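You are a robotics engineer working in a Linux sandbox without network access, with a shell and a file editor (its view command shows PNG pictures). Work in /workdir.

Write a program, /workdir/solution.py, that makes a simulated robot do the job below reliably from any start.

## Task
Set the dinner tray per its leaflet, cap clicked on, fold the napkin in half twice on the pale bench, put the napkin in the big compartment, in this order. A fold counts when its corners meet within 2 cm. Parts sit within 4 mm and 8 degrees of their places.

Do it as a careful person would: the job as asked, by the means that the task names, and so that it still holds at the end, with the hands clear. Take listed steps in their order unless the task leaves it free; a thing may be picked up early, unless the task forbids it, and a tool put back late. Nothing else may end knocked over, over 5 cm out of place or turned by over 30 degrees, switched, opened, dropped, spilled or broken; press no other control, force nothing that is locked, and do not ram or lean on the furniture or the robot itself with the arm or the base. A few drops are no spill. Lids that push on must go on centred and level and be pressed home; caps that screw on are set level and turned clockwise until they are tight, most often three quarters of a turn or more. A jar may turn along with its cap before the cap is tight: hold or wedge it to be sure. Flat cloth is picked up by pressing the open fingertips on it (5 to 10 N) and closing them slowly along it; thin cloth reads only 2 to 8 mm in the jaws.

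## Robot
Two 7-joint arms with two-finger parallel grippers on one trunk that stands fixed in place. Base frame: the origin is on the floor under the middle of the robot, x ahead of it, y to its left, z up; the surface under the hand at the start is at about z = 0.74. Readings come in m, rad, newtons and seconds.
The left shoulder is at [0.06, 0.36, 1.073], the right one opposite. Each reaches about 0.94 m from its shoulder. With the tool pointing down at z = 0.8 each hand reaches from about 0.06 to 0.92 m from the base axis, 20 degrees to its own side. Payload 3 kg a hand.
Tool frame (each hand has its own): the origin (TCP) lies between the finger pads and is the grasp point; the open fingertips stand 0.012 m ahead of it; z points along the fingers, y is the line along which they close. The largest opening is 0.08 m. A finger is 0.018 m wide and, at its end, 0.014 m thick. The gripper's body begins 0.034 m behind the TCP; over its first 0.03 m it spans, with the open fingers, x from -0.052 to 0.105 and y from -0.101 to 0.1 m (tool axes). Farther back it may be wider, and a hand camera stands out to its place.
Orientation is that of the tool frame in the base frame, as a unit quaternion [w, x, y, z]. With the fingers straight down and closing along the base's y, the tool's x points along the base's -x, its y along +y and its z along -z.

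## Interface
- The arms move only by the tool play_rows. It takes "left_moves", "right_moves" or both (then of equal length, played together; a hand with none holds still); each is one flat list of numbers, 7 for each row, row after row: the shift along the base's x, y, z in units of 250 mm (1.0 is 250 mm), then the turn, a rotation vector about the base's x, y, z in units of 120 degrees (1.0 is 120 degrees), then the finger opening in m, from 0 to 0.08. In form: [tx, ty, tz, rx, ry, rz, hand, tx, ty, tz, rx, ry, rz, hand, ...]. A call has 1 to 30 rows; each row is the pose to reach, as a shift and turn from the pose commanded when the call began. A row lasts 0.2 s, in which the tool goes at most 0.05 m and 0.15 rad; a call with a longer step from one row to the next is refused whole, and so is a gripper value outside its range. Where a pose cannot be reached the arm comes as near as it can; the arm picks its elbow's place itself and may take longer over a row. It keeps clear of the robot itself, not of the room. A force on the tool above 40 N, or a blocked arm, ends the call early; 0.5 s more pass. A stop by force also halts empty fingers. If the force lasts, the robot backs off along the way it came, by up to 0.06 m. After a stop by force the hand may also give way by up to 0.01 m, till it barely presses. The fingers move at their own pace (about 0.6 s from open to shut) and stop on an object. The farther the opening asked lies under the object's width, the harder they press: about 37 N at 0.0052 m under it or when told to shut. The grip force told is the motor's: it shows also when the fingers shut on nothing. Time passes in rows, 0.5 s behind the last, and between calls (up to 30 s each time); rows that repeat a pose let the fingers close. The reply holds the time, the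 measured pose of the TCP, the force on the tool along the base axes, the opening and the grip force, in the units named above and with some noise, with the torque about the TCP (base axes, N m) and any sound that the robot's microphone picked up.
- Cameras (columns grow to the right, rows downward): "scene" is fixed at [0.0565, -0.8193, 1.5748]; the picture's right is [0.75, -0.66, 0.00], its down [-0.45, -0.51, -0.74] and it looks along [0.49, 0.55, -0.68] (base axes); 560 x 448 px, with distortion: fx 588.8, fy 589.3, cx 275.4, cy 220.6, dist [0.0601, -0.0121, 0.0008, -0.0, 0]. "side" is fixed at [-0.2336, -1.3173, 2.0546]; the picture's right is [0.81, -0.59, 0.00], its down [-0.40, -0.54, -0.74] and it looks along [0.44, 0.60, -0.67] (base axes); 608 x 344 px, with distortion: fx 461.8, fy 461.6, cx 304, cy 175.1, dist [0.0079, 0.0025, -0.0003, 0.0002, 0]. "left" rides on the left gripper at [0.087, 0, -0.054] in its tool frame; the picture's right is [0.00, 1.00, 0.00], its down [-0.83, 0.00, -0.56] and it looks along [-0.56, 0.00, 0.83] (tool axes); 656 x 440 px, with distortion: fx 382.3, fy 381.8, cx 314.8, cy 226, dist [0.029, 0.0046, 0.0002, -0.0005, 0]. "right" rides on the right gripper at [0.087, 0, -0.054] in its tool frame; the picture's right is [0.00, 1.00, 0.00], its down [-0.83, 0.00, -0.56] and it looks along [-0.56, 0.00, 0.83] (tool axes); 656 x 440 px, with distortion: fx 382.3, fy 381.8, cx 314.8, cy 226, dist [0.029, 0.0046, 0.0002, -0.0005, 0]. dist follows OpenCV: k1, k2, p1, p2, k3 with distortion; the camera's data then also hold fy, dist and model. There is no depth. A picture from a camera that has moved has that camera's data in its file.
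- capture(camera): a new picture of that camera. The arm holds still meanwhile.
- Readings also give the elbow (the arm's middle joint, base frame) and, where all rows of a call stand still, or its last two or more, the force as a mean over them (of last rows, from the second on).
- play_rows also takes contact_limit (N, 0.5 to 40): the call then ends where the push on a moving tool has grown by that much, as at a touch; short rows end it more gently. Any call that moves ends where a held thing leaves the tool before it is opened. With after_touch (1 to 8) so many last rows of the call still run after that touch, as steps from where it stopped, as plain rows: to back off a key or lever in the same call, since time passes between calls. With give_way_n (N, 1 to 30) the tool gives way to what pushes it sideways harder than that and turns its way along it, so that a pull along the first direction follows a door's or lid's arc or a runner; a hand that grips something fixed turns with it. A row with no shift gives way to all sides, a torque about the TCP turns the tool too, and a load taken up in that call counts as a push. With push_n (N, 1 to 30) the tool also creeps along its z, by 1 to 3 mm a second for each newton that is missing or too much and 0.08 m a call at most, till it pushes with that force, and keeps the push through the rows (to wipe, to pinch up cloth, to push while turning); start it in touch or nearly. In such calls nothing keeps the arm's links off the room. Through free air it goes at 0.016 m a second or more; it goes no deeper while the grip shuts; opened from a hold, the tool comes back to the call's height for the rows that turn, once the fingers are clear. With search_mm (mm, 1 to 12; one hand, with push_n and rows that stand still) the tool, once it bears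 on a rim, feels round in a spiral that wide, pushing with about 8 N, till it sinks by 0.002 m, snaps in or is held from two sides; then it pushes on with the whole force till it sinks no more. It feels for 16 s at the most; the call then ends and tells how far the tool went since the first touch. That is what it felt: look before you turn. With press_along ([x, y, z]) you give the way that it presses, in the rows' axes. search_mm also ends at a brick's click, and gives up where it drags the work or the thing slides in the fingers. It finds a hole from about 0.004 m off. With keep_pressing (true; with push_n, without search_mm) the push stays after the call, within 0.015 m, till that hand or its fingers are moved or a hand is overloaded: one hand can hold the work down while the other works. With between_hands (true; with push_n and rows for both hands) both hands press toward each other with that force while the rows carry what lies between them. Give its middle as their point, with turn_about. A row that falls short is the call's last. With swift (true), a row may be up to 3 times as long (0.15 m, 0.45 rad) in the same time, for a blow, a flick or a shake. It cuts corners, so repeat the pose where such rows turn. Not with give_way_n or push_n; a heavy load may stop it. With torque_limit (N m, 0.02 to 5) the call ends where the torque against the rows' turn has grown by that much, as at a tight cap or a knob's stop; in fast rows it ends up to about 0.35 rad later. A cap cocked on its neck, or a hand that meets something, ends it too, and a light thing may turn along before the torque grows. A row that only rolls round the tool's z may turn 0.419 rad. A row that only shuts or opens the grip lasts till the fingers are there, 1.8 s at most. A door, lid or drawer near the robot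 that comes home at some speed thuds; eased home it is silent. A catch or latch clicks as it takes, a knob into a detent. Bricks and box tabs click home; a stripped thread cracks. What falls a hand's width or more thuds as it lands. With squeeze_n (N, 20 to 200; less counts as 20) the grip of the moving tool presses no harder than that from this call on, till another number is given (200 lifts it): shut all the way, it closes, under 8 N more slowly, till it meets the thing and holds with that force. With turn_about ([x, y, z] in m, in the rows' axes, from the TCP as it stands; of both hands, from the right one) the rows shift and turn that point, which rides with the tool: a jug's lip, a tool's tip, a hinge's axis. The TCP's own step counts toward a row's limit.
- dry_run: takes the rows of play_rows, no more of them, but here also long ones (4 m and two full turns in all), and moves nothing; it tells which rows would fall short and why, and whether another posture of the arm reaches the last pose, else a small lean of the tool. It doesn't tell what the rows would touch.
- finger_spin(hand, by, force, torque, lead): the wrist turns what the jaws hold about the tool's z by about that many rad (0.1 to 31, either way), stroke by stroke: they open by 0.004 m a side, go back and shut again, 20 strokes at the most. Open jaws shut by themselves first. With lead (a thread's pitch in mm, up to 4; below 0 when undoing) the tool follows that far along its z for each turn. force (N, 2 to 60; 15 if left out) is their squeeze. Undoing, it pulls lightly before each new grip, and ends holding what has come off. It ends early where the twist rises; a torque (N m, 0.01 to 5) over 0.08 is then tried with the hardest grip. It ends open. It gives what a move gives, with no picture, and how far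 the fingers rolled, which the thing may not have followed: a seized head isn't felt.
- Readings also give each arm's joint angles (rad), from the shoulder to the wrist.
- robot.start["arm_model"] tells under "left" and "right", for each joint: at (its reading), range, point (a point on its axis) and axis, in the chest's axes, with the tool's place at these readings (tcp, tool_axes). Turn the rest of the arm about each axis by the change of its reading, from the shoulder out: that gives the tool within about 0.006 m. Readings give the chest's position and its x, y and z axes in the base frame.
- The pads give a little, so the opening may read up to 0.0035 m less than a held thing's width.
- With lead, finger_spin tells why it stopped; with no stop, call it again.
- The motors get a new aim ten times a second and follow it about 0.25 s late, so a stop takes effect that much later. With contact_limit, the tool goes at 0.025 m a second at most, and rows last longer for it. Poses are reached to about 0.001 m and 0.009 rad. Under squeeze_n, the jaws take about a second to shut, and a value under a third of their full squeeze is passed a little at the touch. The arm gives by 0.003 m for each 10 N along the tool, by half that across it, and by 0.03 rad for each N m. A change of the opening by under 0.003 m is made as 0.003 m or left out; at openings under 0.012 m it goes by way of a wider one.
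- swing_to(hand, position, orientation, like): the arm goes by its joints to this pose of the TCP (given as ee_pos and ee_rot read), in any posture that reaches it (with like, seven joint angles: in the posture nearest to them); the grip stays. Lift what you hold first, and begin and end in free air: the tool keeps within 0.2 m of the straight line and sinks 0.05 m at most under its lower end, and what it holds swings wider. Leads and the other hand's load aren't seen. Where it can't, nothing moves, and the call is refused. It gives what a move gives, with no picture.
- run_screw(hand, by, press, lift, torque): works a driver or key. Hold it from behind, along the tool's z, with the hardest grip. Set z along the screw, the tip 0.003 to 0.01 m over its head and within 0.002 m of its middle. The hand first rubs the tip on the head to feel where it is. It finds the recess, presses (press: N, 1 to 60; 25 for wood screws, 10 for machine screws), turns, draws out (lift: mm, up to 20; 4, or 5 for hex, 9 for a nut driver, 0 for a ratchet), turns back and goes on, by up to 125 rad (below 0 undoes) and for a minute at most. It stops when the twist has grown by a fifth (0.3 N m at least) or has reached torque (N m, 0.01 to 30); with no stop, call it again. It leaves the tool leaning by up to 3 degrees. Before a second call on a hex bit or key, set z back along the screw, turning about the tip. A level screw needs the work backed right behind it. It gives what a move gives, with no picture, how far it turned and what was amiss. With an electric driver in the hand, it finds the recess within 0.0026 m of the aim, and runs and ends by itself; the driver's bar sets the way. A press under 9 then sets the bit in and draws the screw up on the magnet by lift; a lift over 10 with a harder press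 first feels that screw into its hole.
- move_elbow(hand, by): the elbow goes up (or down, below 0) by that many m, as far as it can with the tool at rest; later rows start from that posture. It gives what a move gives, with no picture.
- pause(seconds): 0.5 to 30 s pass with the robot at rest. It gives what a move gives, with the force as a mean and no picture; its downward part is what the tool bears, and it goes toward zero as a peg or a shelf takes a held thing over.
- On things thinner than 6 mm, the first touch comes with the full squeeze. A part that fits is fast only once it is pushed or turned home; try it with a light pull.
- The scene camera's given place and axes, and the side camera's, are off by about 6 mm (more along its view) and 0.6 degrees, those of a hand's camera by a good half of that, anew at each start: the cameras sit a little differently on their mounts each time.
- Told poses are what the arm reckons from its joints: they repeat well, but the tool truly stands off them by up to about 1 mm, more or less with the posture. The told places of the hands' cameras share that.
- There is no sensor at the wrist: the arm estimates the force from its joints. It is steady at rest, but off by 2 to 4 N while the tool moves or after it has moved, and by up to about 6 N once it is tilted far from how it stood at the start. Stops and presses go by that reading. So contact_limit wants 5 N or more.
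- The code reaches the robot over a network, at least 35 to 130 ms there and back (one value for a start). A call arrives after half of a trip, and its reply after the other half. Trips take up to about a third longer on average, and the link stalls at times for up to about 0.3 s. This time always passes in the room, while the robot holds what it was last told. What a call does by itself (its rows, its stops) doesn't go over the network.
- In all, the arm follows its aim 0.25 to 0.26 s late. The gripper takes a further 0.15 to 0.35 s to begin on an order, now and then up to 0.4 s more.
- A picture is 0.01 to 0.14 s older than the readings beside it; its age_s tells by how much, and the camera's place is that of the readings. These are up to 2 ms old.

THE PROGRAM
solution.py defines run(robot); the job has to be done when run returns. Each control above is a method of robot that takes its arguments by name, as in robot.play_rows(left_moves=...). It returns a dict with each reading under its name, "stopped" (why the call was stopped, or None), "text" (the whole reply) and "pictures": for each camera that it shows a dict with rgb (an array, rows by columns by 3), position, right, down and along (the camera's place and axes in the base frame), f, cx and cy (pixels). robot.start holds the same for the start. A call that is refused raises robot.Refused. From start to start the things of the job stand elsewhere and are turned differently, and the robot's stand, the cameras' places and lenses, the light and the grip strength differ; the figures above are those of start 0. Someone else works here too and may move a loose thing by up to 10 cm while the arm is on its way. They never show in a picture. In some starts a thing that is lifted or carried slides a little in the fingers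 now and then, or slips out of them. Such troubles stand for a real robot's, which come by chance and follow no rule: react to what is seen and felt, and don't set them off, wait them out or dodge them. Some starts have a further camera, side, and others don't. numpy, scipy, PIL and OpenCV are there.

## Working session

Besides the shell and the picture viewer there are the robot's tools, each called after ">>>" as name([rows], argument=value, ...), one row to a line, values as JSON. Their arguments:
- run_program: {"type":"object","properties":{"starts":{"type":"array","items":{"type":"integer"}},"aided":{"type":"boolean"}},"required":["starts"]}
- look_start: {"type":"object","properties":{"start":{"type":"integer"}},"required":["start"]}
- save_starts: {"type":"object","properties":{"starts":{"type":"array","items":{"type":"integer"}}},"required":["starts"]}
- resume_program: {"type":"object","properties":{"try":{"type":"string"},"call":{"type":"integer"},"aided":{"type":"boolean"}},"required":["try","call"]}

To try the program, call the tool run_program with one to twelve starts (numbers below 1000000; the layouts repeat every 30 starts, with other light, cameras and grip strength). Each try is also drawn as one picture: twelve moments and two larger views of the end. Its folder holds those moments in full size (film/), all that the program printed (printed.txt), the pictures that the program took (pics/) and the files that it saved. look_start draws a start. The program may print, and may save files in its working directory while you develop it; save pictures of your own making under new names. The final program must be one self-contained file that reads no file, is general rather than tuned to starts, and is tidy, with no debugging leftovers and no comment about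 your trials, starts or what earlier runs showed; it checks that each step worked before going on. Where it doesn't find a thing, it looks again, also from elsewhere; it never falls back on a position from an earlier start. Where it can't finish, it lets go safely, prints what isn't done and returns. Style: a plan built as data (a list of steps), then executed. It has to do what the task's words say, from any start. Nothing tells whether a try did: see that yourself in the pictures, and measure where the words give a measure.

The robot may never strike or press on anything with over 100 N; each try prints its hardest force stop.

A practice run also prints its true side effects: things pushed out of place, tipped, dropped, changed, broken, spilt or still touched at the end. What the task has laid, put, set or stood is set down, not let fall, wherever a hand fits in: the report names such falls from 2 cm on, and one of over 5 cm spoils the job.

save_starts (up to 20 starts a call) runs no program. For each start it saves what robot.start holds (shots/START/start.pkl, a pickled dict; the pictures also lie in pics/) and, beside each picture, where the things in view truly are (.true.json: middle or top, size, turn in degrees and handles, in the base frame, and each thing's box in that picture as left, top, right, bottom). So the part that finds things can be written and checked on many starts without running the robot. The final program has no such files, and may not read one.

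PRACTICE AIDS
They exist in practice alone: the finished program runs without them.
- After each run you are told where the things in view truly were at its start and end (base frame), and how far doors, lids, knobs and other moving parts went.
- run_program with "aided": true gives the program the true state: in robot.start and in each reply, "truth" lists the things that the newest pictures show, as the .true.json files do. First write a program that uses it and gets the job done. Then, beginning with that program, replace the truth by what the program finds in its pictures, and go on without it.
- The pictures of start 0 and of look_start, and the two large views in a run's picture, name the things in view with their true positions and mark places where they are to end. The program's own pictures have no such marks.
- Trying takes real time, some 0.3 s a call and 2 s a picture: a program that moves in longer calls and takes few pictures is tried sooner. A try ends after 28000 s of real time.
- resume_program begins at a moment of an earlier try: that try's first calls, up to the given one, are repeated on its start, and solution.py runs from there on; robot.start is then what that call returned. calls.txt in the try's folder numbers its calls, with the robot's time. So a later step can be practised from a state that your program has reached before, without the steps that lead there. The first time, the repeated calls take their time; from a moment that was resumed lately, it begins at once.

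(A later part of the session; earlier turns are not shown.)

```bash
cd /workdir; cat dev/cw.py
```

```text
from cl import *
class Abort(Exception): pass
def T(A,h): return tip(A,h)
DN=[0,0,-1]
class W(Lab):
    def go(s,*seq,**k):
        why=super().go(*seq,**k)
        if why: raise Abort(why)
    def grab(s,spots,op,push=11,need=0.0016,tries=2,top=0.7415):
        A=s.A
        A.follow({h:[tp(at(xy,0.80),R)+(op,),tp(at(xy,0.765),R)] for h,(xy,R) in spots.items()})
        todo=dict(spots)
        for k in range(tries):
            A.follow({h:[tp(at(xy,top+0.004),R)] for h,(xy,R) in todo.items()},speed=0.06)
            A.follow({h:[(None,None,op)]*5 for h in todo},push_n=push,press_along=DN)
            f0=[A.force(h)[2] for h in todo]
            why=A.follow({h:[(None,None,0)]*2 for h in todo},push_n=push,press_along=DN)
            f1=[A.force(h)[2] for h in todo]
            A.follow({h:[(A.pos(h)+[0,0,0.010],)] for h in todo},speed=0.06)
            print('GRIP',why,f0,f1,[(h,A.opening(h),A.state[h+'_grasp_force']) for h in todo])
            todo={h:v for h,v in todo.items() if not need<=A.opening(h)<0.012}
            if not todo: return
            if k<tries-1: A.follow({h:[(None,None,op),tp(at(xy,0.765),R)] for h,(xy,R) in todo.items()})
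        raise Abort('pinch')
    def unpinch(s,hands,op,push=5):
        A=s.A
        A.follow({h:[(None,)]*4 for h in hands},push_n=push,press_along=DN)
        A.follow({h:[(None,None,g) for g in np.r_[np.arange(0.014,op,0.007),op,op]] for h in hands},push_n=push,press_along=DN)
        A.follow({h:[(A.pos(h)+[0,0,0.02],),(A.pos(h)+[0,0,0.12],)] for h in hands},speed=0.1)
    def held(s): print('T held',[(s.A.opening(h),s.A.state[h+'_grasp_force']) for h in HANDS])
def duo(m,a,w,yl,yr,pl=0,pr=0):
    """hands on a line at angle a (right->left); yaws given for a=90deg"""
    e=at(heading(a),0)*w/2; m=np.array(m,float)
    return {'left':tp(m+e,down(a-D(90)+D(yl),D(pl))),'right':tp(m-e,down(a-D(90)+D(yr),D(pr)))}
def tray(L,only=None):
    A=L.A; robot=L.robot; h='right'; vb=robot.verbose; robot.verbose=False
    A.follow({'left':[([0.45,0.45,1.08],down(0))],h:[look_pose([0.48,0.05],0.30,D(40),D(20))]})
    T0=np.array([0.521,-0.525])+(0.05 if start_no()%30==20 else 0)
    Wl={'cup':T0+[-0.093,0.075],'dish':T0+[-0.093,0],'flask':T0+[-0.093,-0.075]}
    jobs=[('tea cup',0.055,0.08,90,Wl['cup'],0.745,90),('dipping dish',0.0265,0.08,50,Wl['dish'],0.745,90),('tea cup lid',0.030,0.04,30,Wl['cup'],0.811,0),
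      ('vinegar flask',0.043,0.07,45,Wl['flask'],0.745,90),('flask cap',0.015,0.06,45,Wl['flask'],0.803,90)]
    for name,gz,op,yaw,goal,gfoot,yaw2 in jobs[:4]:
        A.move(h,*look_pose([0.48,0.05],0.30,D(40),D(20)),op); robot.capture(camera=h); t=robot.thing(name)
        p=at(t['centre'],t['foot_top_z'][0]+gz)
        A.move(h,p+[0,0,0.09],down(D(yaw)),op); A.move(h,p,speed=0.1)
        A.follow({h:[(None,None,0)]*2},squeeze_n=40)
        q=at(goal,gfoot+gz); z=0.865+gz
        A.follow({h:[(at(p,z),),(at(q,z),down(D(yaw2))),(q+[0,0,0.02],)]})
        A.move(h,q-[0,0,0.005],speed=0.025,contact_limit=6)
        A.follow({h:[(None,None,min(op,A.opening(h)+0.015)),(A.pos(h)+[0,0,0.1],)]},squeeze_n=200)
    robot.verbose=vb; print('T tray done at call',robot.n)
def spread(L,x0=0.63,y=-0.215):
    A=L.A
    A.follow({'left':[([0.55,0.5,1.05],down(D(-45)))],'right':[([0.5,0.0,1.0],down(D(45)),0.04)]})
    C=L.cap('left','heap')
    c1=C[1,:2]+0.014
    L.grab({'right':(c1,down(D(45)))},0.04)
    end=c1+(0.035,-0.145)
    A.follow({'right':[(A.pos('right')+[0,0,0.012],),(at(end,0.775),),(at(end,0.76),)]},speed=0.12)
    L.unpinch(['right'],0.04)
    A.follow({'right':[([0.5,-0.15,0.95],)],'left':[look_pose([0.66,0.22],0.36,D(-45),D(25))+(0.08,)]})
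    C=L.cap('left','drawn')
    def spot(i,j,sg):
        u=unit(C[j,:2]-C[i,:2]); n=sg*np.array([-u[1],u[0]])
        return C[i,:2]+0.014*(u+n),down(math.atan2(*(u+n)[::-1]))
    L.grab({'left':spot(0,1,1),'right':spot(1,0,-1)},0.04)
    mid=(T(A,'left')+T(A,'right'))/2; d=T(A,'left')-T(A,'right'); a0=math.atan2(d[1],d[0]); w0=np.linalg.norm(d); print('w0',w0)
    P=lambda x,y,z,a=D(90),w=0.266,yl=-45,yr=45: duo([x,y,z],a,w,yl,yr)
    L.go(P(*mid[:2],0.79,a0,w0),P(*mid[:2],0.91,a0),P(0.56,0.12,1.07,(a0+D(90))/2),P(0.5,-0.05,1.07),P(0.5,y,1.07),P(x0,y,1.06),speed=0.15)
    L.held(); L.cap('scene','hangA')
    L.go(P(x0,y,1.025),P(0.40,y,0.82,yr=0),P(0.355,y,0.79,yr=0),speed=0.1)
    letgo(L,HANDS,0.04)
    return L.top('laid',(0.5,y),0.38)
def fold1(L,C,op=0.04,bite=0.03,side=0.012,w=None,x0=0.575,y=-0.215):
    A=L.A
    far=np.argsort(-C[:,0])[:2]; l,r=sorted(far,key=lambda i:-C[i,1]); fl,fr=3-l,3-r
    u=unit(C[l,:2]-C[r,:2]); n=-np.array([u[1],-u[0]]); a0=math.atan2(u[1],u[0]); R=down(a0-D(180))
    sp={'left':(C[l,:2]-side*u+(bite-op/2)*n,R),'right':(C[r,:2]+side*u+(bite-op/2)*n,R)}
    A.follow({h:[tp(at(p,0.92),R)+(op,)] for h,(p,R) in sp.items()})
    L.grab(sp,op)
    mid=(T(A,'left')+T(A,'right'))/2; w0=np.linalg.norm(T(A,'left')-T(A,'right')); print('w0',w0)
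    w=w or 0.318-2*side
    P=lambda x,y,z,a=D(90),w=w: duo([x,y,z],a,w,-90,-90)
    L.go(P(*mid[:2],0.77,a0,w0),P(0.50,y,0.88),P(0.50,y,1.07),P(x0,y,1.07),speed=0.15)
    L.held(); L.cap('scene','hang1')
    L.go(P(x0,y,1.035),P(x0-0.19,y,0.86),speed=0.1)
    L.go(P(x0-0.16,y,0.88),P(x0-0.09,y,0.815),speed=0.1)
    L.cap('left'); C=L.cap('right','before1')
    u=unit(C[fl,:2]-C[fr,:2]); n=-np.array([u[1],-u[0]]); a=math.atan2(u[1],u[0]); m=(C[fl,:2]+C[fr,:2])/2+0.002*n
    L.go(P(*m,0.75,a),speed=0.08)
    L.cap('right','down1'); print('tips',T(A,'left'),T(A,'right'))
    letgo(L,HANDS,op)
    return L.top('fold1',(0.47,y))
def fold2(L,C,op=0.055,bite=0.045,side=0.012,x0=0.41,y=-0.19):
    A=L.A; O=L.O
    l=np.argsort(-C[:,1])[:2]; free=[i for i in range(4) if i not in l]
    far=C[l,:2].mean(0); near=O[np.argmax(-O[:,0]+O[:,1]),:2]
    e=unit(far-near); n=np.array([e[1],-e[0]]); a=math.atan2(e[1],e[0]); ic=bite-op/2
    pn=near+side*e+ic*n; pf=far-side*e+ic*n; w=np.linalg.norm(pf-pn); m=(pn+pf)/2; print('w2',w,near,far)
    Q=lambda x,y,z,a=D(90),w=w,p=-15: duo([x,y,z],a,w,-90,90,p,p)
    L.go(Q(0.52,-0.08,0.95,D(90),0.4),Q(0.52,m[1],0.88,(a+D(90))/2,0.24),Q(m[0],m[1],0.82,a,0.16))
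    sp={'left':(pf,down(a-D(180),D(-15))),'right':(pn,down(a,D(-15)))}
    L.grab(sp,op,need=0.0027,top=0.744,tries=1)
    L.cap('left','pinched2')
    L.go(Q(*m,0.80,a),speed=0.1); L.cap('left','lifted2'); L.cap('right'); L.held()
    L.go(Q(m[0],m[1]-0.02,0.90,a,p=-22),Q(m[0],m[1]-0.04,1.06,a+D(20),p=-22),Q(m[0],m[1]-0.07,1.06,D(60),p=-22),Q(x0,y,1.06),speed=0.12)
    L.held(); L.cap('scene','hang2')
    L.go(Q(x0,y,1.02),Q(x0+0.18,y,0.855),speed=0.1)
    L.go(Q(x0+0.15,y,0.87),Q(x0+0.09,y,0.815),speed=0.1)
    L.cap('left'); C=L.cap('right','before2')
    t=C[free,:2].mean(0)+[0.003,-(side+w/2)]
    L.go(Q(*t,0.755),speed=0.08)
    L.cap('right','down2'); print('tips',T(A,'left'),T(A,'right'))
    letgo(L,HANDS,op)
    L.go(Q(0.5,-0.1,1.0,D(90),0.5))
    return L.top('fold2',(0.48,-0.22),0.3)
def variant():
    try: v=int(open('/workdir/variant').read())
    except Exception: v=0
    open('/workdir/variant','w').write(str(v+1)); return v
def mid2(L,C,op=0.07,side=0.012,push=12,x0=0.40,y=-0.2,stagger=False):
    A=L.A; O=L.O
    l=np.argsort(-C[:,1])[:2]; free=[i for i in range(4) if i not in l]
    far=C[:,:2].mean(0); u=unit(C[l,:2].mean(0)-C[free,:2].mean(0)); e=np.array([u[1],-u[0]]); a=math.atan2(e[1],e[0])
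    nearO=O[np.argsort(O[:,0])[:2],:2].mean(0); width=(far-nearO)@e
    pf=far-side*e; pn=far-(width-side)*e; w=np.linalg.norm(pf-pn); m=(pn+pf)/2; print('w2',w,pn,pf)
    Q=lambda x,y,z,a=D(90),w=w,p=-15: duo([x,y,z],a,w,-90,90,p,p)
    L.go(Q(0.52,-0.12,0.95,D(90),0.4),Q(0.53,m[1]+0.03,0.88,(a+D(90))/2,0.24),Q(m[0],m[1],0.82,a,0.15))
    sp={'left':(pf,down(a-D(180),D(-15))),'right':(pn,down(a,D(-15)))}
    L.grab(sp,op,push=push,need=0.002,top=0.744,tries=1)
    L.cap('left','pinched2'); L.cap('right')
    L.go(Q(*m,0.80,a),speed=0.08); L.cap('left','lifted2'); L.cap('right'); L.held()
    L.go(Q(*m,0.89,a,p=-18),speed=0.08)
    L.go(Q(m[0],m[1]+0.02,0.90,D(60),p=-18),Q(x0,y,0.89),speed=0.1)
    L.held(); L.cap('scene','hang2')
    L.go(Q(x0+0.01,y,0.865),Q(x0+0.14,y,0.765),Q(x0+0.16,y,0.75),speed=0.08)
    L.cap('right','down2'); print('tips',T(A,'left'),T(A,'right'))
    L.go({h:(None,None,0.025) for h in HANDS},Q(x0+0.20,y,0.755),Q(x0+0.20,y,0.85),speed=0.08)
    L.go(Q(0.5,-0.1,1.0,D(90),0.5))
    return L.top('fold2',(0.48,-0.22),0.3)
def lay(L,Q,p0,d,half,op,tag,drag=0.03):
    """Q(x,y,z) -> poses; lay along d from p0"""
    A=L.A; h=half-op/2; S=lambda t,z: Q(*(np.array(p0)+t*np.array(d)),z)
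    L.go(S(0,0.74+h+0.03),speed=0.1); L.held(); L.cap('scene','hang'+tag)
    L.go(S(0.005,0.74+h+0.005),S(h+drag-0.015,0.765),S(h+drag,0.75),speed=0.08)
    L.cap('right','down'+tag)
    L.go({h:(None,None,0.025) for h in HANDS},S(h+drag+op/2,0.755),S(h+drag+op/2,0.85),speed=0.08)
def foldY(L,C,op=0.05,side=0.014,push=12):
    A=L.A
    far=np.argsort(-C[:,0])[:2]; near=[3-i for i in far]
    pf=C[far,:2].mean(0); pn=C[near,:2].mean(0); e=unit(pf-pn); a=math.atan2(-e[1],-e[0])%(2*math.pi)
    pf=pf-side*e; pn=pn+(side+0.004)*e; m=(pf+pn)/2; w=np.linalg.norm(pf-pn); print('w1',w,pn,pf)
    Q=lambda x,y,z,a=D(180),w=w: duo([x,y,z],a,w,-90,-90)
    L.go({'left':tp([0.42,0.05,0.92],down(0))+(op,),'right':tp([0.58,-0.3,0.92],down(0))+(op,)},Q(*m,0.82,a))
    L.grab({'left':(pn,down(a-D(180))),'right':(pf,down(a-D(180)))},op,push=push)
    L.go(Q(*m,0.80,a),Q(m[0],m[1]+0.05,0.905,a),speed=0.1)
    lay(L,lambda x,y,z:Q(x,y,z,w=min(w+0.006,0.292)),(0.475,-0.09),(0,-1),0.16,op,'1')
    return L.top('fold1',(0.48,-0.2),0.36)
def foldS(L,C,op=0.07,side=0.013,push=12):
    A=L.A; O=L.O
    far=np.argsort(-C[:,0])[:2]; near=[i for i in range(4) if i not in far]
    pl=C[:,:2].mean(0); e=unit(C[far,:2].mean(0)-C[near,:2].mean(0)); u=np.array([-e[1],e[0]]); a=math.atan2(u[1],u[0])
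    width=(pl-O[np.argsort(O[:,1])[:2],:2].mean(0))@u
    pr=pl-(width-side)*u; pl=pl-(side+0.003)*u; m=(pl+pr)/2; w=np.linalg.norm(pl-pr); print('w2',w,pl,pr)
    Q=lambda x,y,z,a=D(90),w=w: duo([x,y,z],a,w,-90,90,-5,-5)
    L.go(tuple(v+(op,) for v in Q(*m,0.9,a,0.3).values()) and {h:v+(op,) for h,v in Q(*m,0.9,a,0.3).items()},Q(*m,0.82,a))
    L.grab({'left':(pl,down(a-D(180),D(-5))),'right':(pr,down(a,D(-5)))},op,push=push,need=0.002,top=0.744,tries=1)
    L.cap('left','pinched2'); L.cap('right')
    L.go(Q(*m,0.80,a),Q(m[0]-0.03,m[1],0.895,a),speed=0.1)
    lay(L,Q,(0.40,-0.2),(1,0),0.16,op,'2')
    L.go(Q(0.5,-0.1,1.0,D(90),0.5))
    return L.top('fold2',(0.48,-0.22),0.3)
def shut(L,hands,op,push,step=0.004):
    A=L.A
    why=A.follow({h:[(None,None,g) for g in np.r_[[op]*6,np.arange(op-step,0.0119,-step),0,0]] for h in hands},push_n=push,press_along=DN)
    print('GRIP',why,[A.force(h)[2] for h in hands],[(h,A.opening(h),A.state[h+'_grasp_force'],A.state[h+'_joint angles'][5]) for h in hands])
    if why: raise Abort(why)
def foldS2(L,C,op=0.07,side=0.013,push=12,stagger=None,step=0.004,lean=-12):
    A=L.A; O=L.O
    far=np.argsort(-C[:,0])[:2]; near=[i for i in range(4) if i not in far]
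    pl=C[:,:2].mean(0); e=unit(C[far,:2].mean(0)-C[near,:2].mean(0)); u=np.array([-e[1],e[0]]); a=math.atan2(u[1],u[0])
    width=(pl-O[np.argsort(O[:,1])[:2],:2].mean(0))@u
    pr=pl-(width-side)*u; pl=pl-(side+0.003)*u; m=(pl+pr)/2; w=np.linalg.norm(pl-pr); print('w2',w,pl,pr)
    Q=lambda x,y,z,a=D(90),w=w: duo([x,y,z],a,w,-90,90,lean,lean)
    L.go({h:v+(op,) for h,v in Q(*m,0.9,a,0.3).items()}); A.call('move_elbow',hand='right',by=-0.1)
    L.go(Q(*m,0.82,a),Q(*m,0.765,a))
    if stagger:
        L.go({'right':Q(*m,0.748,a)['right']},speed=0.06); shut(L,['right'],op,push,step)
        L.go({'right':(A.pos('right')+[0,0,stagger[0]],)},speed=0.06); L.cap('left','half')
        L.go({'left':Q(*m,0.748,a)['left']},speed=0.06); shut(L,['left'],op,stagger[1],step)
    else:
        L.go(Q(*m,0.748,a),speed=0.06); shut(L,HANDS,op,push,step)
    L.cap('left','pinched2')
    L.go(Q(*m,0.80,a),Q(m[0]-0.03,m[1],0.895,a),speed=0.1)
    lay(L,Q,(0.41,-0.2),(1,0),0.16,op,'2')
    L.go(Q(0.5,-0.1,1.0,D(90),0.5))
    return L.top('fold2',(0.48,-0.22),0.3)
def strip_spots(L,C,side=0.013,along=0.0):
    O=L.O
    far=np.argsort(-C[:,0])[:2]; near=[i for i in range(4) if i not in far]
    pl=C[:,:2].mean(0); e=unit(C[far,:2].mean(0)-C[near,:2].mean(0)); u=np.array([-e[1],e[0]]); a=math.atan2(u[1],u[0])
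    width=(pl-O[np.argsort(O[:,1])[:2],:2].mean(0))@u
    pl=pl+along*e
    pr=pl-(width-side)*u; pl=pl-(side+0.003)*u
    return (pl+pr)/2,a,np.linalg.norm(pl-pr)
def pshut(L,poses,op,depth,step=0.004,floor=0.7435,reverse=False):
    """position-controlled press and shut in one call; poses: z -> {hand:(p,R)}"""
    A=L.A; lo=poses(floor-depth); mid=poses(floor+0.001)
    gs=np.r_[np.arange(op-step,0.0119,-step),0,0] if not reverse else np.r_[np.arange(0.014,op,step),op]
    why=A.follow({h:[mid[h],lo[h],lo[h],lo[h]]+[lo[h]+(g,) for g in gs] for h in lo},speed=0.05)
    print('GRIP',why and why[:30],[(h,float(A.force(h)[2]),A.opening(h),A.state[h+'_grasp_force'],float(round(T(A,h)[2],4))) for h in lo])
    return why
def lay2(L,Q,p0,d,half,op,tag,drag=0.03,release=True):
    A=L.A; h=half-op/2; S=lambda t,z: Q(*(np.array(p0)+t*np.array(d)),z)
    L.go(S(0,0.74+h+0.03),speed=0.1); L.held(); L.cap('scene','hang'+tag)
    L.go(S(0.005,0.74+h+0.005),S(h+drag-0.015,0.765),S(h+drag,0.75),speed=0.08)
    L.cap('right','down'+tag)
    if release: L.go({h:(None,None,0.025) for h in HANDS},S(h+drag+op/2,0.755),S(h+drag+op/2,0.85),speed=0.08)
def foldC1(L,C,op=0.05,side=0.014,push=12,x0=0.385):
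    A=L.A
    far=np.argsort(-C[:,0])[:2]; near=[3-i for i in far]
    pf=C[far,:2].mean(0); pn=C[near,:2].mean(0); e=unit(pf-pn); a=math.atan2(-e[1],-e[0])%(2*math.pi)
    pf=pf-side*e; pn=pn+(side+0.004)*e; m=(pf+pn)/2; w=np.linalg.norm(pf-pn); print('w1',w,pn,pf)
    Q=lambda x,y,z,a=D(180),w=w: duo([x,y,z],a,w,-90,-90)
    L.go({'left':tp([0.42,0.05,0.92],down(0))+(op,),'right':tp([0.58,-0.3,0.92],down(0))+(op,)},Q(*m,0.82,a),Q(*m,0.765,a))
    L.go(Q(*m,0.746,a),speed=0.06); shut(L,HANDS,op,push,0.008)
    w2=min(w+0.006,0.292)
    L.go(Q(*m,0.80,a),Q(*m,0.915,a,w2),speed=0.1)
    L.go(*[Q(m[0]+(x0-m[0])*t,-0.215,0.915,a+(D(90)-a)*t,w2) for t in (0.25,0.5,0.75,1)],speed=0.12)
    lay2(L,lambda x,y,z:Q(x,y,z,D(90),w2),(x0,-0.215),(1,0),0.16,op,'1')
    return L.top('fold1',(0.49,-0.215),0.36)
def foldC2(L,C,op=0.07,side=0.013,push=12,step=0.004,lean=-12,y0=-0.10,dx=0.0,release=True):
    A=L.A; O=L.O
    lf=np.argsort(-C[:,1])[:2]; rt=[i for i in range(4) if i not in lf]
    pl=C[:,:2].mean(0); e=unit(C[rt,:2].mean(0)-C[lf,:2].mean(0)); u=np.array([e[1],-e[0]]); a=math.atan2(u[1],u[0])%(2*math.pi)
    width=(pl-O[np.argsort(-O[:,0])[:2],:2].mean(0))@u
    pr=pl-(width-side)*u; pl=pl-(side+0.003)*u; m=(pl+pr)/2; w=np.linalg.norm(pl-pr); print('w2',w,pl,pr,a)
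    Q=lambda x,y,z,a=D(180),w=w: duo([x,y,z],a,w,-90,90,lean,lean)
    L.go({'right':tp([0.55,-0.3,0.93],down(D(90)))+(op,),'left':tp([0.42,0.1,0.95],down(0))+(op,)},Q(*m,0.9,a,0.22))
    L.go(Q(*m,0.82,a),Q(*m,0.765,a))
    L.go(Q(*m,0.748,a),speed=0.06); shut(L,HANDS,op,push,step)
    L.cap('left','pinched2'); L.cap('right')
    L.go(Q(*m,0.80,a),Q(m[0],m[1]+0.04,0.895,a),speed=0.1)
    lay2(L,Q,(m[0]+dx,y0),(0,-1),0.16,op,'2',release=release)
    if release:
        L.go({'left':tp([0.4,0.1,1.0],down(0))})
        A.move('right',[0.55,-0.3,0.95],down(D(90)))
        return L.top('fold2',(0.49,-0.2),0.3)
def pinchC2(L,C,op=0.07,side=0.013,push=12,step=0.004,lean=-12):
    A=L.A; O=L.O
    lf=np.argsort(-C[:,1])[:2]; rt=[i for i in range(4) if i not in lf]
    pl=C[:,:2].mean(0); e=unit(C[rt,:2].mean(0)-C[lf,:2].mean(0)); u=np.array([e[1],-e[0]]); a=math.atan2(u[1],u[0])%(2*math.pi)
    width=(pl-O[np.argsort(-O[:,0])[:2],:2].mean(0))@u
    pr=pl-(width-side)*u; pl=pl-(side+0.003)*u; m=(pl+pr)/2; w=np.linalg.norm(pl-pr); print('w2',w,pl,pr,a)
    Q=lambda x,y,z,a=D(180),w=w: duo([x,y,z],a,w,-90,90,lean,lean)
    L.go({'right':tp([0.55,-0.3,0.93],down(D(90)))+(op,),'left':tp([0.42,0.1,0.95],down(0))+(op,)},Q(*m,0.85,a-D(20),0.22))
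    L.go(Q(*m,0.80,a),Q(*m,0.765,a))
    L.go(Q(*m,0.748,a),speed=0.06); shut(L,HANDS,op,push,step)
    L.cap('left','pinched2')
def layC2(L,op=0.07,lean=-12,x0=0.44,y=-0.225):
    A=L.A; d=T(A,'left')-T(A,'right'); a=math.atan2(d[1],d[0])%(2*math.pi); w=np.linalg.norm(d); m=(T(A,'left')+T(A,'right'))/2
    Q=lambda x,y,z,a=D(90),p=lean: duo([x,y,z],a,w,-90,90,p,p)
    L.go(Q(*m[:2],0.79,a),Q(*m[:2],0.85,a-D(12),-15),Q(*m[:2],0.895,a-D(35),-18),Q((m[0]+x0)/2,y,0.90,D(115),-18),Q(x0,y,0.895,p=-15),speed=0.1,turn_speed=0.4)
    lay2(L,lambda x,y,z:Q(x,y,z,p=-15),(x0,y),(1,0),0.16,op,'2',release=False)
def pinchV(L,C,op=0.07,sl=0.016,sr=0.013,push=12,step=0.004,lean=-12,leanl=None,stagger=None,lead=0,opl=None):
    A=L.A; O=L.O; leanl=leanl or lean; opl=opl or op
    lf=np.argsort(-C[:,1])[:2]; rt=[i for i in range(4) if i not in lf]
    pl=C[:,:2].mean(0); e=unit(C[rt,:2].mean(0)-C[lf,:2].mean(0)); u=np.array([e[1],-e[0]]); a=math.atan2(u[1],u[0])%(2*math.pi)
    width=(pl-O[np.argsort(-O[:,0])[:2],:2].mean(0))@u
    pr=pl-(width-sr)*u; pl=pl-sl*u; m=(pl+pr)/2; w=np.linalg.norm(pl-pr); print('w2',w,pl,pr,a)
    Q=lambda x,y,z,a=a,w=w: duo([x,y,z],a,w,-90,90,leanl,lean)
    L.go({'right':tp([0.55,-0.3,0.93],down(D(90)))+(op,),'left':tp([0.42,0.1,0.95],down(0))+(opl,)},Q(*m,0.85,a-D(20),0.22),Q(*m,0.80),Q(*m,0.775))
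    L.cap('left','hover')
    if stagger:
        L.go({'right':Q(*m,0.748)['right']},speed=0.06); shut(L,['right'],op,12,step)
        L.go({'right':(A.pos('right')+[0,0,stagger],)},speed=0.06); L.cap('left','half')
        L.go({'left':Q(*m,0.748)['left']},speed=0.06); shut(L,['left'],opl,push,step)
    else:
        L.go(Q(*m,0.748),speed=0.06)
        gs=list(np.r_[np.arange(op-step,0.0119,-step),0,0])
        why=A.follow({'left':[(None,None,g) for g in [op]*(6+lead)+gs],'right':[(None,None,g) for g in [op]*6+gs+[0]*lead]},push_n=push,press_along=DN)
        print('GRIP',why,[(A.force(h)[2],A.opening(h),A.state[h+'_grasp_force']) for h in HANDS])
    L.cap('left','pinched2')
def release2(L):
    A=L.A
    L.go({h:(None,None,0.02) for h in HANDS},{h:(A.pos(h)+[0,0,0.06],) for h in HANDS},speed=0.08)
    return L.cap('left','released')
def tilted(yaw,n,tilt,lean=0):
    return Rotation.from_rotvec(np.cross(UP,at(n,0))*D(tilt))*down(yaw,D(lean))
def scoop(L,spots,op=0.04,bite=0.028,push=10,anchor=1.0,step=0.004):
    """spots: hand -> (edge point, outward n, R)"""
    A=L.A
    P={h:np.array(e)+(op/2-bite)*np.array(n) for h,(e,n,R) in spots.items()}
    A.follow({h:[tp(at(P[h],0.79),R)+(op,),tp(at(P[h],0.765),R)] for h,(e,n,R) in spots.items()})
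    A.follow({h:[tp(at(P[h],0.7465),R)] for h,(e,n,R) in spots.items()},speed=0.06)
    gs=np.r_[[op]*6,np.arange(op-step,0.0119,-step),0.006,0,0,0]
    why=A.follow({h:[(A.pos(h)-anchor*at(n,0)*(op-max(g,0.003))/2,None,g) for g in gs] for h,(e,n,R) in spots.items()},push_n=push,press_along=DN)
    print('GRIP',why and why[:60],[(h,A.force(h)[2],A.opening(h),A.state[h+'_grasp_force'],T(A,h).round(4)) for h in spots])
def rel(L,C,h,idx): print('T rel',[((C[i]-T(L.A,h))*1000).round().astype(int).tolist() for i in idx],L.A.opening(h))
def wipe(L,dirs,bite,gap=0.016,z=0.7465):
    """open a little and push the ridge over outward"""
    A=L.A
    A.follow({h:[(None,None,gap),(None,None,gap+0.008)] for h in dirs})
    A.follow({h:[tp(at(T(A,h)[:2]+np.array(n)*bite*0.5,z+0.004),A.rot(h)),tp(at(T(A,h)[:2]+np.array(n)*(bite+0.01),z+0.006),A.rot(h)),tp(at(T(A,h)[:2]+np.array(n)*(bite+0.01),z+0.06),A.rot(h))] for h,n in dirs.items()},speed=0.05)
def unscoop(L,dirs,op,z=0.7455,stroke=0.0,step=0.008):
    A=L.A; t={h:T(A,h)[:2] for h in dirs}; R={h:A.rot(h) for h in dirs}
    gs=np.r_[np.arange(0.014,op,step),op,op]
    S=lambda h,s,zz: tp(at(t[h]+np.array(dirs[h])*s,zz),R[h])
    A.follow({h:[S(h,g/2,z)+(g,) for g in gs]+([S(h,op/2+stroke,z+0.002)] if stroke else [])+[S(h,op/2+stroke,z+0.05)] for h in dirs},speed=0.06)
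def foldD1(L,C,op=0.045,side=0.014,push=14,xm=0.46,y0=-0.265):
    A=L.A
    far=np.argsort(-C[:,0])[:2]; near=[3-i for i in far]
    pf=C[far,:2].mean(0); pn=C[near,:2].mean(0); e=unit(pf-pn); a=math.atan2(-e[1],-e[0])%(2*math.pi)
    pf=pf-side*e; pn=pn+(side+0.004)*e; m=(pf+pn)/2; w=np.linalg.norm(pf-pn); print('w1',w,pn,pf)
    Q=lambda x,y,z,a=D(180),w=w: duo([x,y,z],a,w,-90,-90)
    L.go({'left':tp([0.42,0.05,0.92],down(0))+(op,),'right':tp([0.58,-0.3,0.92],down(0))+(op,)},Q(*m,0.82,a),Q(*m,0.765,a))
    L.go(Q(*m,0.746,a),speed=0.06); shut(L,HANDS,op,push,0.008)
    w2=min(w+0.006,0.292)
    L.go(Q(*m,0.80,a),Q(m[0],m[1]-0.02,0.915,a,w2),speed=0.1)
    lay2(L,lambda x,y,z:Q(x,y,z,w=w2),(xm,y0),(0,1),0.16,op,'1')
    return L.top('fold1',(0.48,-0.18),0.36)
def foldD2(L,C,bite=0.042,side=0.012,x0=0.60,ll=-15,lr=0,y=-0.19,ahead=0.030):
    A=L.A; O=L.O; op=bite+0.012
    far=np.argsort(-C[:,0])[:2]; free=[i for i in range(4) if i not in far]
    n=unit(C[far,:2].mean(0)-C[free,:2].mean(0)); u=np.array([-n[1],n[0]]); a=math.atan2(u[1],u[0])
    er=n*max(C[far,:2]@n)+u*(max(C[far,:2]@u)+side)
    k=O[np.argmax(O[:,0]+O[:,1]),:2]; el=n*(k@n)+u*(k@u-side-0.002)
    sp={'left':(el,n,tilted(a-D(180),n,1,ll)),'right':(er,n,tilted(a,n,1,lr))}; print('w2',el,er)
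    m=(el+er)/2-0.02*n
    L.go({h:v+(op,) for h,v in duo(at(m,0.90),a,0.3,-90,90,ll,lr).items()},duo(at(m,0.82),a,0.15,-90,90,ll,lr))
    scoop(L,sp,op,bite,12); C=L.cap('right','scooped'); rel(L,C,'right',far)
    d=T(A,'left')-T(A,'right'); a=math.atan2(d[1],d[0]); w=np.linalg.norm(d[:2]); m=(T(A,'left')+T(A,'right'))/2
    Q=lambda x,y,z,a=D(90),pl=-14,pr=-14: duo([x,y,z],a,w,-90,90,pl,pr)
    L.go(Q(*m[:2],0.77,a,ll,lr),Q(0.52,y,0.88),Q(0.51,y,1.05),Q(x0,y,1.05),speed=0.12)
    L.held(); C=L.cap('scene','hang2')
    L.go(Q(x0,y,1.025),Q(x0-0.19,y,0.855),speed=0.1)
    L.go(Q(x0-0.17,y,0.87),Q(x0-0.11,y,0.815),speed=0.1)
    L.cap('left'); C=L.cap('right','before2'); rel(L,C,'right',far)
    off=C[far,1].mean()-T(A,'right')[1]
    t=C[free,:2].mean(0)+[-ahead,-off+w/2]
    L.go(Q(t[0]-0.02,t[1],0.765),Q(*t,0.751),speed=0.08)
    L.cap('right','down2'); print('tips',T(A,'left'),T(A,'right'))
    unscoop(L,{h:(1,0) for h in HANDS},bite+0.02,0.751)
    L.cap('right','open2')
    L.go({'left':tp([0.45,0.15,1.0],down(D(-90)))})
    A.move('right',*look_pose((0.52,-0.2),0.28,D(45)),0.08)
    return L.cap('right','fold2')
def transfer(L,C,bite=0.05,tilt=2.2,path=((0.59,-0.34),(0.575,-0.50),(0.58,-0.54),(0.635,-0.585))):
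    A=L.A; h='right'; n=unit([1,-1]); u=np.array([n[1],-n[0]]); op=bite+0.012
    e=n*max(C[:,:2]@n)+u*np.mean(C[:,:2]@u)
    A.move(h,at(e,0.84),down(D(45)),op)
    scoop(L,{h:(e,n,tilted(D(45),n,tilt))},op,bite,12); C=L.cap(h,'scooped4'); rel(L,C,h,range(4))
    A.follow({h:[tp(at(T(A,h),0.768),down(D(45)))]},speed=0.05); C=L.cap(h,'up4'); rel(L,C,h,range(4))
    yaws=[25,0,10,45]
    for p,yw in zip(path,yaws):
        A.follow({h:[tp(at(p,0.768),down(D(yw)))]},speed=0.08); L.cap('scene','drag')
    A.follow({h:[tp(at(path[-1],0.7555),down(D(45)))]},speed=0.05)
    unscoop(L,{h:n},bite+0.015,0.7555)
    A.move(h,*look_pose((0.576,-0.525),0.3,D(90)),0.08)
    return L.cap(h,'end')
def scoop(L,spots,op=0.054,bite=0.042,push=12,tilt=(1.3,3.0),step=0.004):
    """spots: hand -> (edge point, outward n, yaw, lean)"""
    A=L.A
    P={h:np.array(s[0])+(op/2-bite)*np.array(s[1]) for h,s in spots.items()}
    R=lambda h,t: tilted(spots[h][2],spots[h][1],t,spots[h][3])
    A.follow({h:[tp(at(P[h],0.79),R(h,tilt[0]))+(op,),tp(at(P[h],0.765),R(h,tilt[0]))] for h in spots})
    A.follow({h:[tp(at(P[h],0.7465),R(h,tilt[0]))] for h in spots},speed=0.06)
    gs=np.r_[[op]*6,np.arange(op-step,0.0119,-step),0.006,0,0,0]
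    why=A.follow({h:[tp(at(P[h]-np.array(s[1])*(op-max(g,0.003))/2,0.7465),R(h,np.interp(g,[0.012,op],tilt[::-1])))+(g,) for g in gs] for h,s in spots.items()},push_n=push,press_along=DN)
    print('GRIP',why and why[:60],[(h,A.force(h)[2],A.opening(h),A.state[h+'_grasp_force'],T(A,h).round(4)) for h in spots])
def foldD2(L,C,bite=0.042,side=0.012,x0=0.60,ll=-15,lr=0,y=-0.19,ahead=0.030,tilt=(1.3,3.0),back=0.135):
    A=L.A; O=L.O; op=bite+0.012
    far=np.argsort(-C[:,0])[:2]; free=[i for i in range(4) if i not in far]
    n=unit(C[far,:2].mean(0)-C[free,:2].mean(0)); u=np.array([-n[1],n[0]]); a=math.atan2(u[1],u[0])
    er=n*max(C[far,:2]@n)+u*(max(C[far,:2]@u)+side)
    k=O[np.argmax(O[:,0]+O[:,1]),:2]; el=n*(k@n)+u*(k@u-side-0.002)
    sp={'left':(el,n,a-D(180),ll),'right':(er,n,a,lr)}; print('w2',el,er)
    m=(el+er)/2-0.02*n
    L.go({h:v+(op,) for h,v in duo(at(m,0.90),a,0.3,-90,90,ll,lr).items()},duo(at(m,0.82),a,0.15,-90,90,ll,lr))
    scoop(L,sp,op,bite,12,tilt); C=L.cap('right'); rel(L,C,'right',far)
    d=T(A,'left')-T(A,'right'); a=math.atan2(d[1],d[0]); w=np.linalg.norm(d[:2]); m=(T(A,'left')+T(A,'right'))/2
    Q=lambda x,y,z,a=D(90),pl=-14,pr=-14: duo([x,y,z],a,w,-90,90,pl,pr)
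    L.go(Q(*m[:2],0.77,a,ll,lr),Q(0.52,y,0.88),Q(0.51,y,1.05),Q(x0,y,1.05),speed=0.12)
    L.held(); C=L.cap('scene','hang2')
    L.go(Q(x0,y,1.025),Q(x0-0.05,y,0.995),Q(x0-0.19,y,0.885),Q(x0-back,y,0.88),speed=0.1)
    L.cap('left'); C=L.cap('right','before2'); rel(L,C,'right',far)
    off=C[far,1].mean()-T(A,'right')[1]
    t=C[free,:2].mean(0)+[-ahead,-off+w/2]
    L.go(Q(t[0]-0.035,t[1],0.805),speed=0.08); C=L.cap('right','mid2')
    t=C[free,:2].mean(0)+[-ahead,-off+w/2]
    L.go(Q(t[0]-0.008,t[1],0.765),Q(*t,0.751),speed=0.08)
    L.cap('right','down2'); print('tips',T(A,'left'),T(A,'right'))
    unscoop(L,{h:(1,0) for h in HANDS},bite+0.02,0.751)
    L.cap('right')
    L.go({'left':tp([0.45,0.15,1.0],down(D(-90)))})
    A.move('right',*look_pose((0.52,-0.2),0.28,D(45)),0.08)
    return L.cap('right','fold2')
def transfer(L,C,bite=0.045,tilt=(2.2,5),path=((0.59,-0.34),(0.57,-0.48),(0.565,-0.51),(0.615,-0.56))):
    A=L.A; h='right'; n=unit([1,-1]); u=np.array([n[1],-n[0]]); op=bite+0.012
    e=n*max(C[:,:2]@n)+u*np.mean(C[:,:2]@u)
    A.move(h,at(e,0.84),down(D(45)),op)
    scoop(L,{h:(e,n,D(45),0)},op,bite,12,tilt); C=L.cap(h); rel(L,C,h,range(4))
    A.follow({h:[tp(at(T(A,h),0.768),down(D(45)))]},speed=0.05); C=L.cap(h); rel(L,C,h,range(4))
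    A.follow({h:[tp(at(p,0.768),down(D(yw))) for p,yw in zip(path,[25,0,10,45])]+[tp(at(path[-1],0.7555),down(D(45)))]},speed=0.08); L.cap(h,'dragged')
    unscoop(L,{h:n},bite+0.005,0.7555)
    A.move(h,*look_pose((0.576,-0.525),0.3,D(90)),0.08)
    return L.cap(h,'end')
```

```bash
cd /workdir; cat tools/*.sh tools/crop.py; ls runs | tail -30; ls runs/046_start4 runs/046_start4/pics; cat shots/4/pics/*scene*.true.json | head -c 5000
```

```text
#!/bin/bash
sed 's/stops so far.*//; s/ rt=[0-9.]*//; s/play_rows //; s/{} //' /workdir/runs/$1/log.txt | grep -v " capture " | cut -c1-${2:-260}
#!/bin/bash
# nap.sh from-regex dirs...
f=$1; shift
for d in "$@"; do echo == $d; sed -n "/$f/,\$p" runs/$d/log.txt | grep -E "^NAP|^GRIP|^WHY|^w|^tips|^T " | grep -v "NAP  " | sed 's/array//g; s/np.float64//g; s/0\.\([0-9]\)/.\1/g; s/, /,/g; s/the force on the tool passed its limit at 40 N (the readings are from after the stop); the commanded pose is now the measured one/40N/; s/[()]//g' | cut -c1-220; done
#!/bin/bash
# pics.sh out cols scale filter dirs...
o=$1;c=$2;s=$3;f=$4;shift 4
python3 /workdir/tools/montage.py /workdir/view/$o.png $c $s $(for d in "$@"; do ls /workdir/runs/$d/pics/*.png | grep -v /000_ | grep -E "$f"; done)
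import sys,glob,cv2,numpy as np,re
sys.path.insert(0,'/workdir/tools'); from montage import montage
# crop.py cols scale regex runs...
cols,scale,rx=int(sys.argv[1]),float(sys.argv[2]),sys.argv[3]
fs=[f for r in sys.argv[4:] for f in sorted(glob.glob(f'/workdir/runs/{r}/pics/*.png')) if re.search(rx,f) and '/000_' not in f]
ims=[]
for f in fs:
    im=cv2.imread(f)[150:440,140:490].astype(float); ims.append(np.clip(im*230/np.percentile(im,99),0,255).astype(np.uint8))
montage(ims,'/workdir/view/out.png',cols,scale,[f.split('/')[-3][:3]+' '+f.split('/')[-1][:-4] for f in fs])
021_start3
021_start4
022_start3
023_start0
023_start1
023_start3
023_start4
024_start4
025_start4
026_start4
027_start4
028_start4
029_start4
030_start4
031_start4
032_start4
033_start4
034_start4
035_start4
036_start4
037_start4
038_start4
039_start4
040_start4
041_start4
042_start4
043_start4
044_start4
045_start4
046_start4
runs/046_start4:
calls.txt
film
film.png
log.txt
pics
printed.txt
solution.py

runs/046_start4/pics:
096_right.json
096_right.png
097_right.json
097_right.png
103_right.json
103_right.png
105_scene.json
105_scene.png
107_left.json
107_left.png
108_right.json
108_right.png
110_right.json
110_right.png
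112_right.json
112_right.png
115_right.json
115_right.png
118_right.json
118_right.png
124_right.json
124_right.png
126_right.json
126_right.png
129_right.json
129_right.png
132_right.json
132_right.png
{"time_s": 0.0, "things": [{"name": "tea cup", "centre": [0.45, 0.169, 0.78], "size": [0.056, 0.056, 0.072], "yaw": -92.0, "tilt": 0, "foot_top_z": [0.744, 0.816], "box": [199, 138, 221, 172]}, {"name": "dipping dish", "centre": [0.447, 0.087, 0.757], "size": [0.058, 0.058, 0.027], "yaw": -92.0, "tilt": 0, "foot_top_z": [0.744, 0.771], "box": [209, 170, 232, 191]}, {"name": "vinegar flask", "centre": [0.444, 0.012, 0.779], "size": [0.038, 0.038, 0.07], "yaw": -92.0, "tilt": 0, "foot_top_z": [0.744, 0.814], "box": [222, 178, 239, 208]}, {"name": "tea cup lid", "centre": [0.526, 0.127, 0.758], "size": [0.058, 0.058, 0.029], "yaw": -92.0, "tilt": 0, "foot_top_z": [0.744, 0.773], "box": [234, 158, 255, 173]}, {"name": "walnut chopstick", "centre": [0.358, 0.093, 0.759], "size": [0.21, 0.007, 0.007], "yaw": -92.0, "tilt": 0, "foot_top_z": [0.756, 0.763], "box": [175, 163, 200, 216]}, {"name": "walnut chopstick", "centre": [0.392, 0.091, 0.759], "size": [0.21, 0.007, 0.007], "yaw": -92.0, "tilt": 0, "foot_top_z": [0.756, 0.763], "box": [188, 161, 214, 213]}, {"name": "flask cap", "centre": [0.523, 0.037, 0.754], "size": [0.03, 0.03, 0.02], "yaw": -92.0, "tilt": 0, "foot_top_z": [0.744, 0.764], "box": [250, 180, 263, 192]}, {"name": "napkin", "centre": [0.672, 0.264, 0.757], "corners": [[0.59, 0.327, 0.753], [0.594, 0.187, 0.741], [0.751, 0.198, 0.741], [0.734, 0.344, 0.741]], "top_z": 0.804, "own_corners": [[0.613, 0.327, 0.741], [0.594, 0.187, 0.741], [0.751, 0.198, 0.741], [0.734, 0.344, 0.741]], "lies_open": 0.25, "box": [239, 110, 292, 151]}, {"name": "pale bench", "top": [0.696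, -0.25, 0.74], "size": [1.26, 0.78], "yaw": -90.0}, {"name": "big compartment", "top": [0.576, -0.525, 0.745], "size": [0.23, 0.21], "yaw": -90.0}, {"name": "grey prep tray", "centre": [0.45, 0.089, 0.748], "size": [0.25, 0.24, 0.016], "yaw": -92.0, "tilt": 0, "foot_top_z": [0.74, 0.756], "box": [166, 145, 283, 227]}, {"name": "dinner tray leaflet", "centre": [0.847, -0.306, 0.873], "size": [0.42, 0.193, 0.265], "yaw": -97.0, "tilt": 0, "foot_top_z": [0.74, 1.005], "box": [368, 86, 564, 325]}, {"name": "dinner tray", "centre": [0.521, -0.525, 0.748], "size": [0.248, 0.338, 0.017], "yaw": -90.0, "tilt": 0, "foot_top_z": [0.74, 0.757], "box": [264, 287, 502, 451]}, {"name": "bamboo peg", "centre": [0.509, 0.525, 0.791], "size": [0.013, 0.013, 0.085], "yaw": -90.0, "tilt": 0, "foot_top_z": [0.749, 0.834], "box": [186, 72, 193, 95]}, {"name": "bamboo peg", "centre": [0.465, 0.525, 0.791], "size": [0.013, 0.013, 0.085], "yaw": -90.0, "tilt": 0, "foot_top_z": [0.749, 0.834], "box": [172, 74, 180, 98]}, {"name": "bamboo peg", "centre": [0.553, 0.525, 0.791], "size": [0.013, 0.013, 0.085], "yaw": -90.0, "tilt": 0, "foot_top_z": [0.749, 0.834], "box": [200, 68, 207, 93]}]}
```

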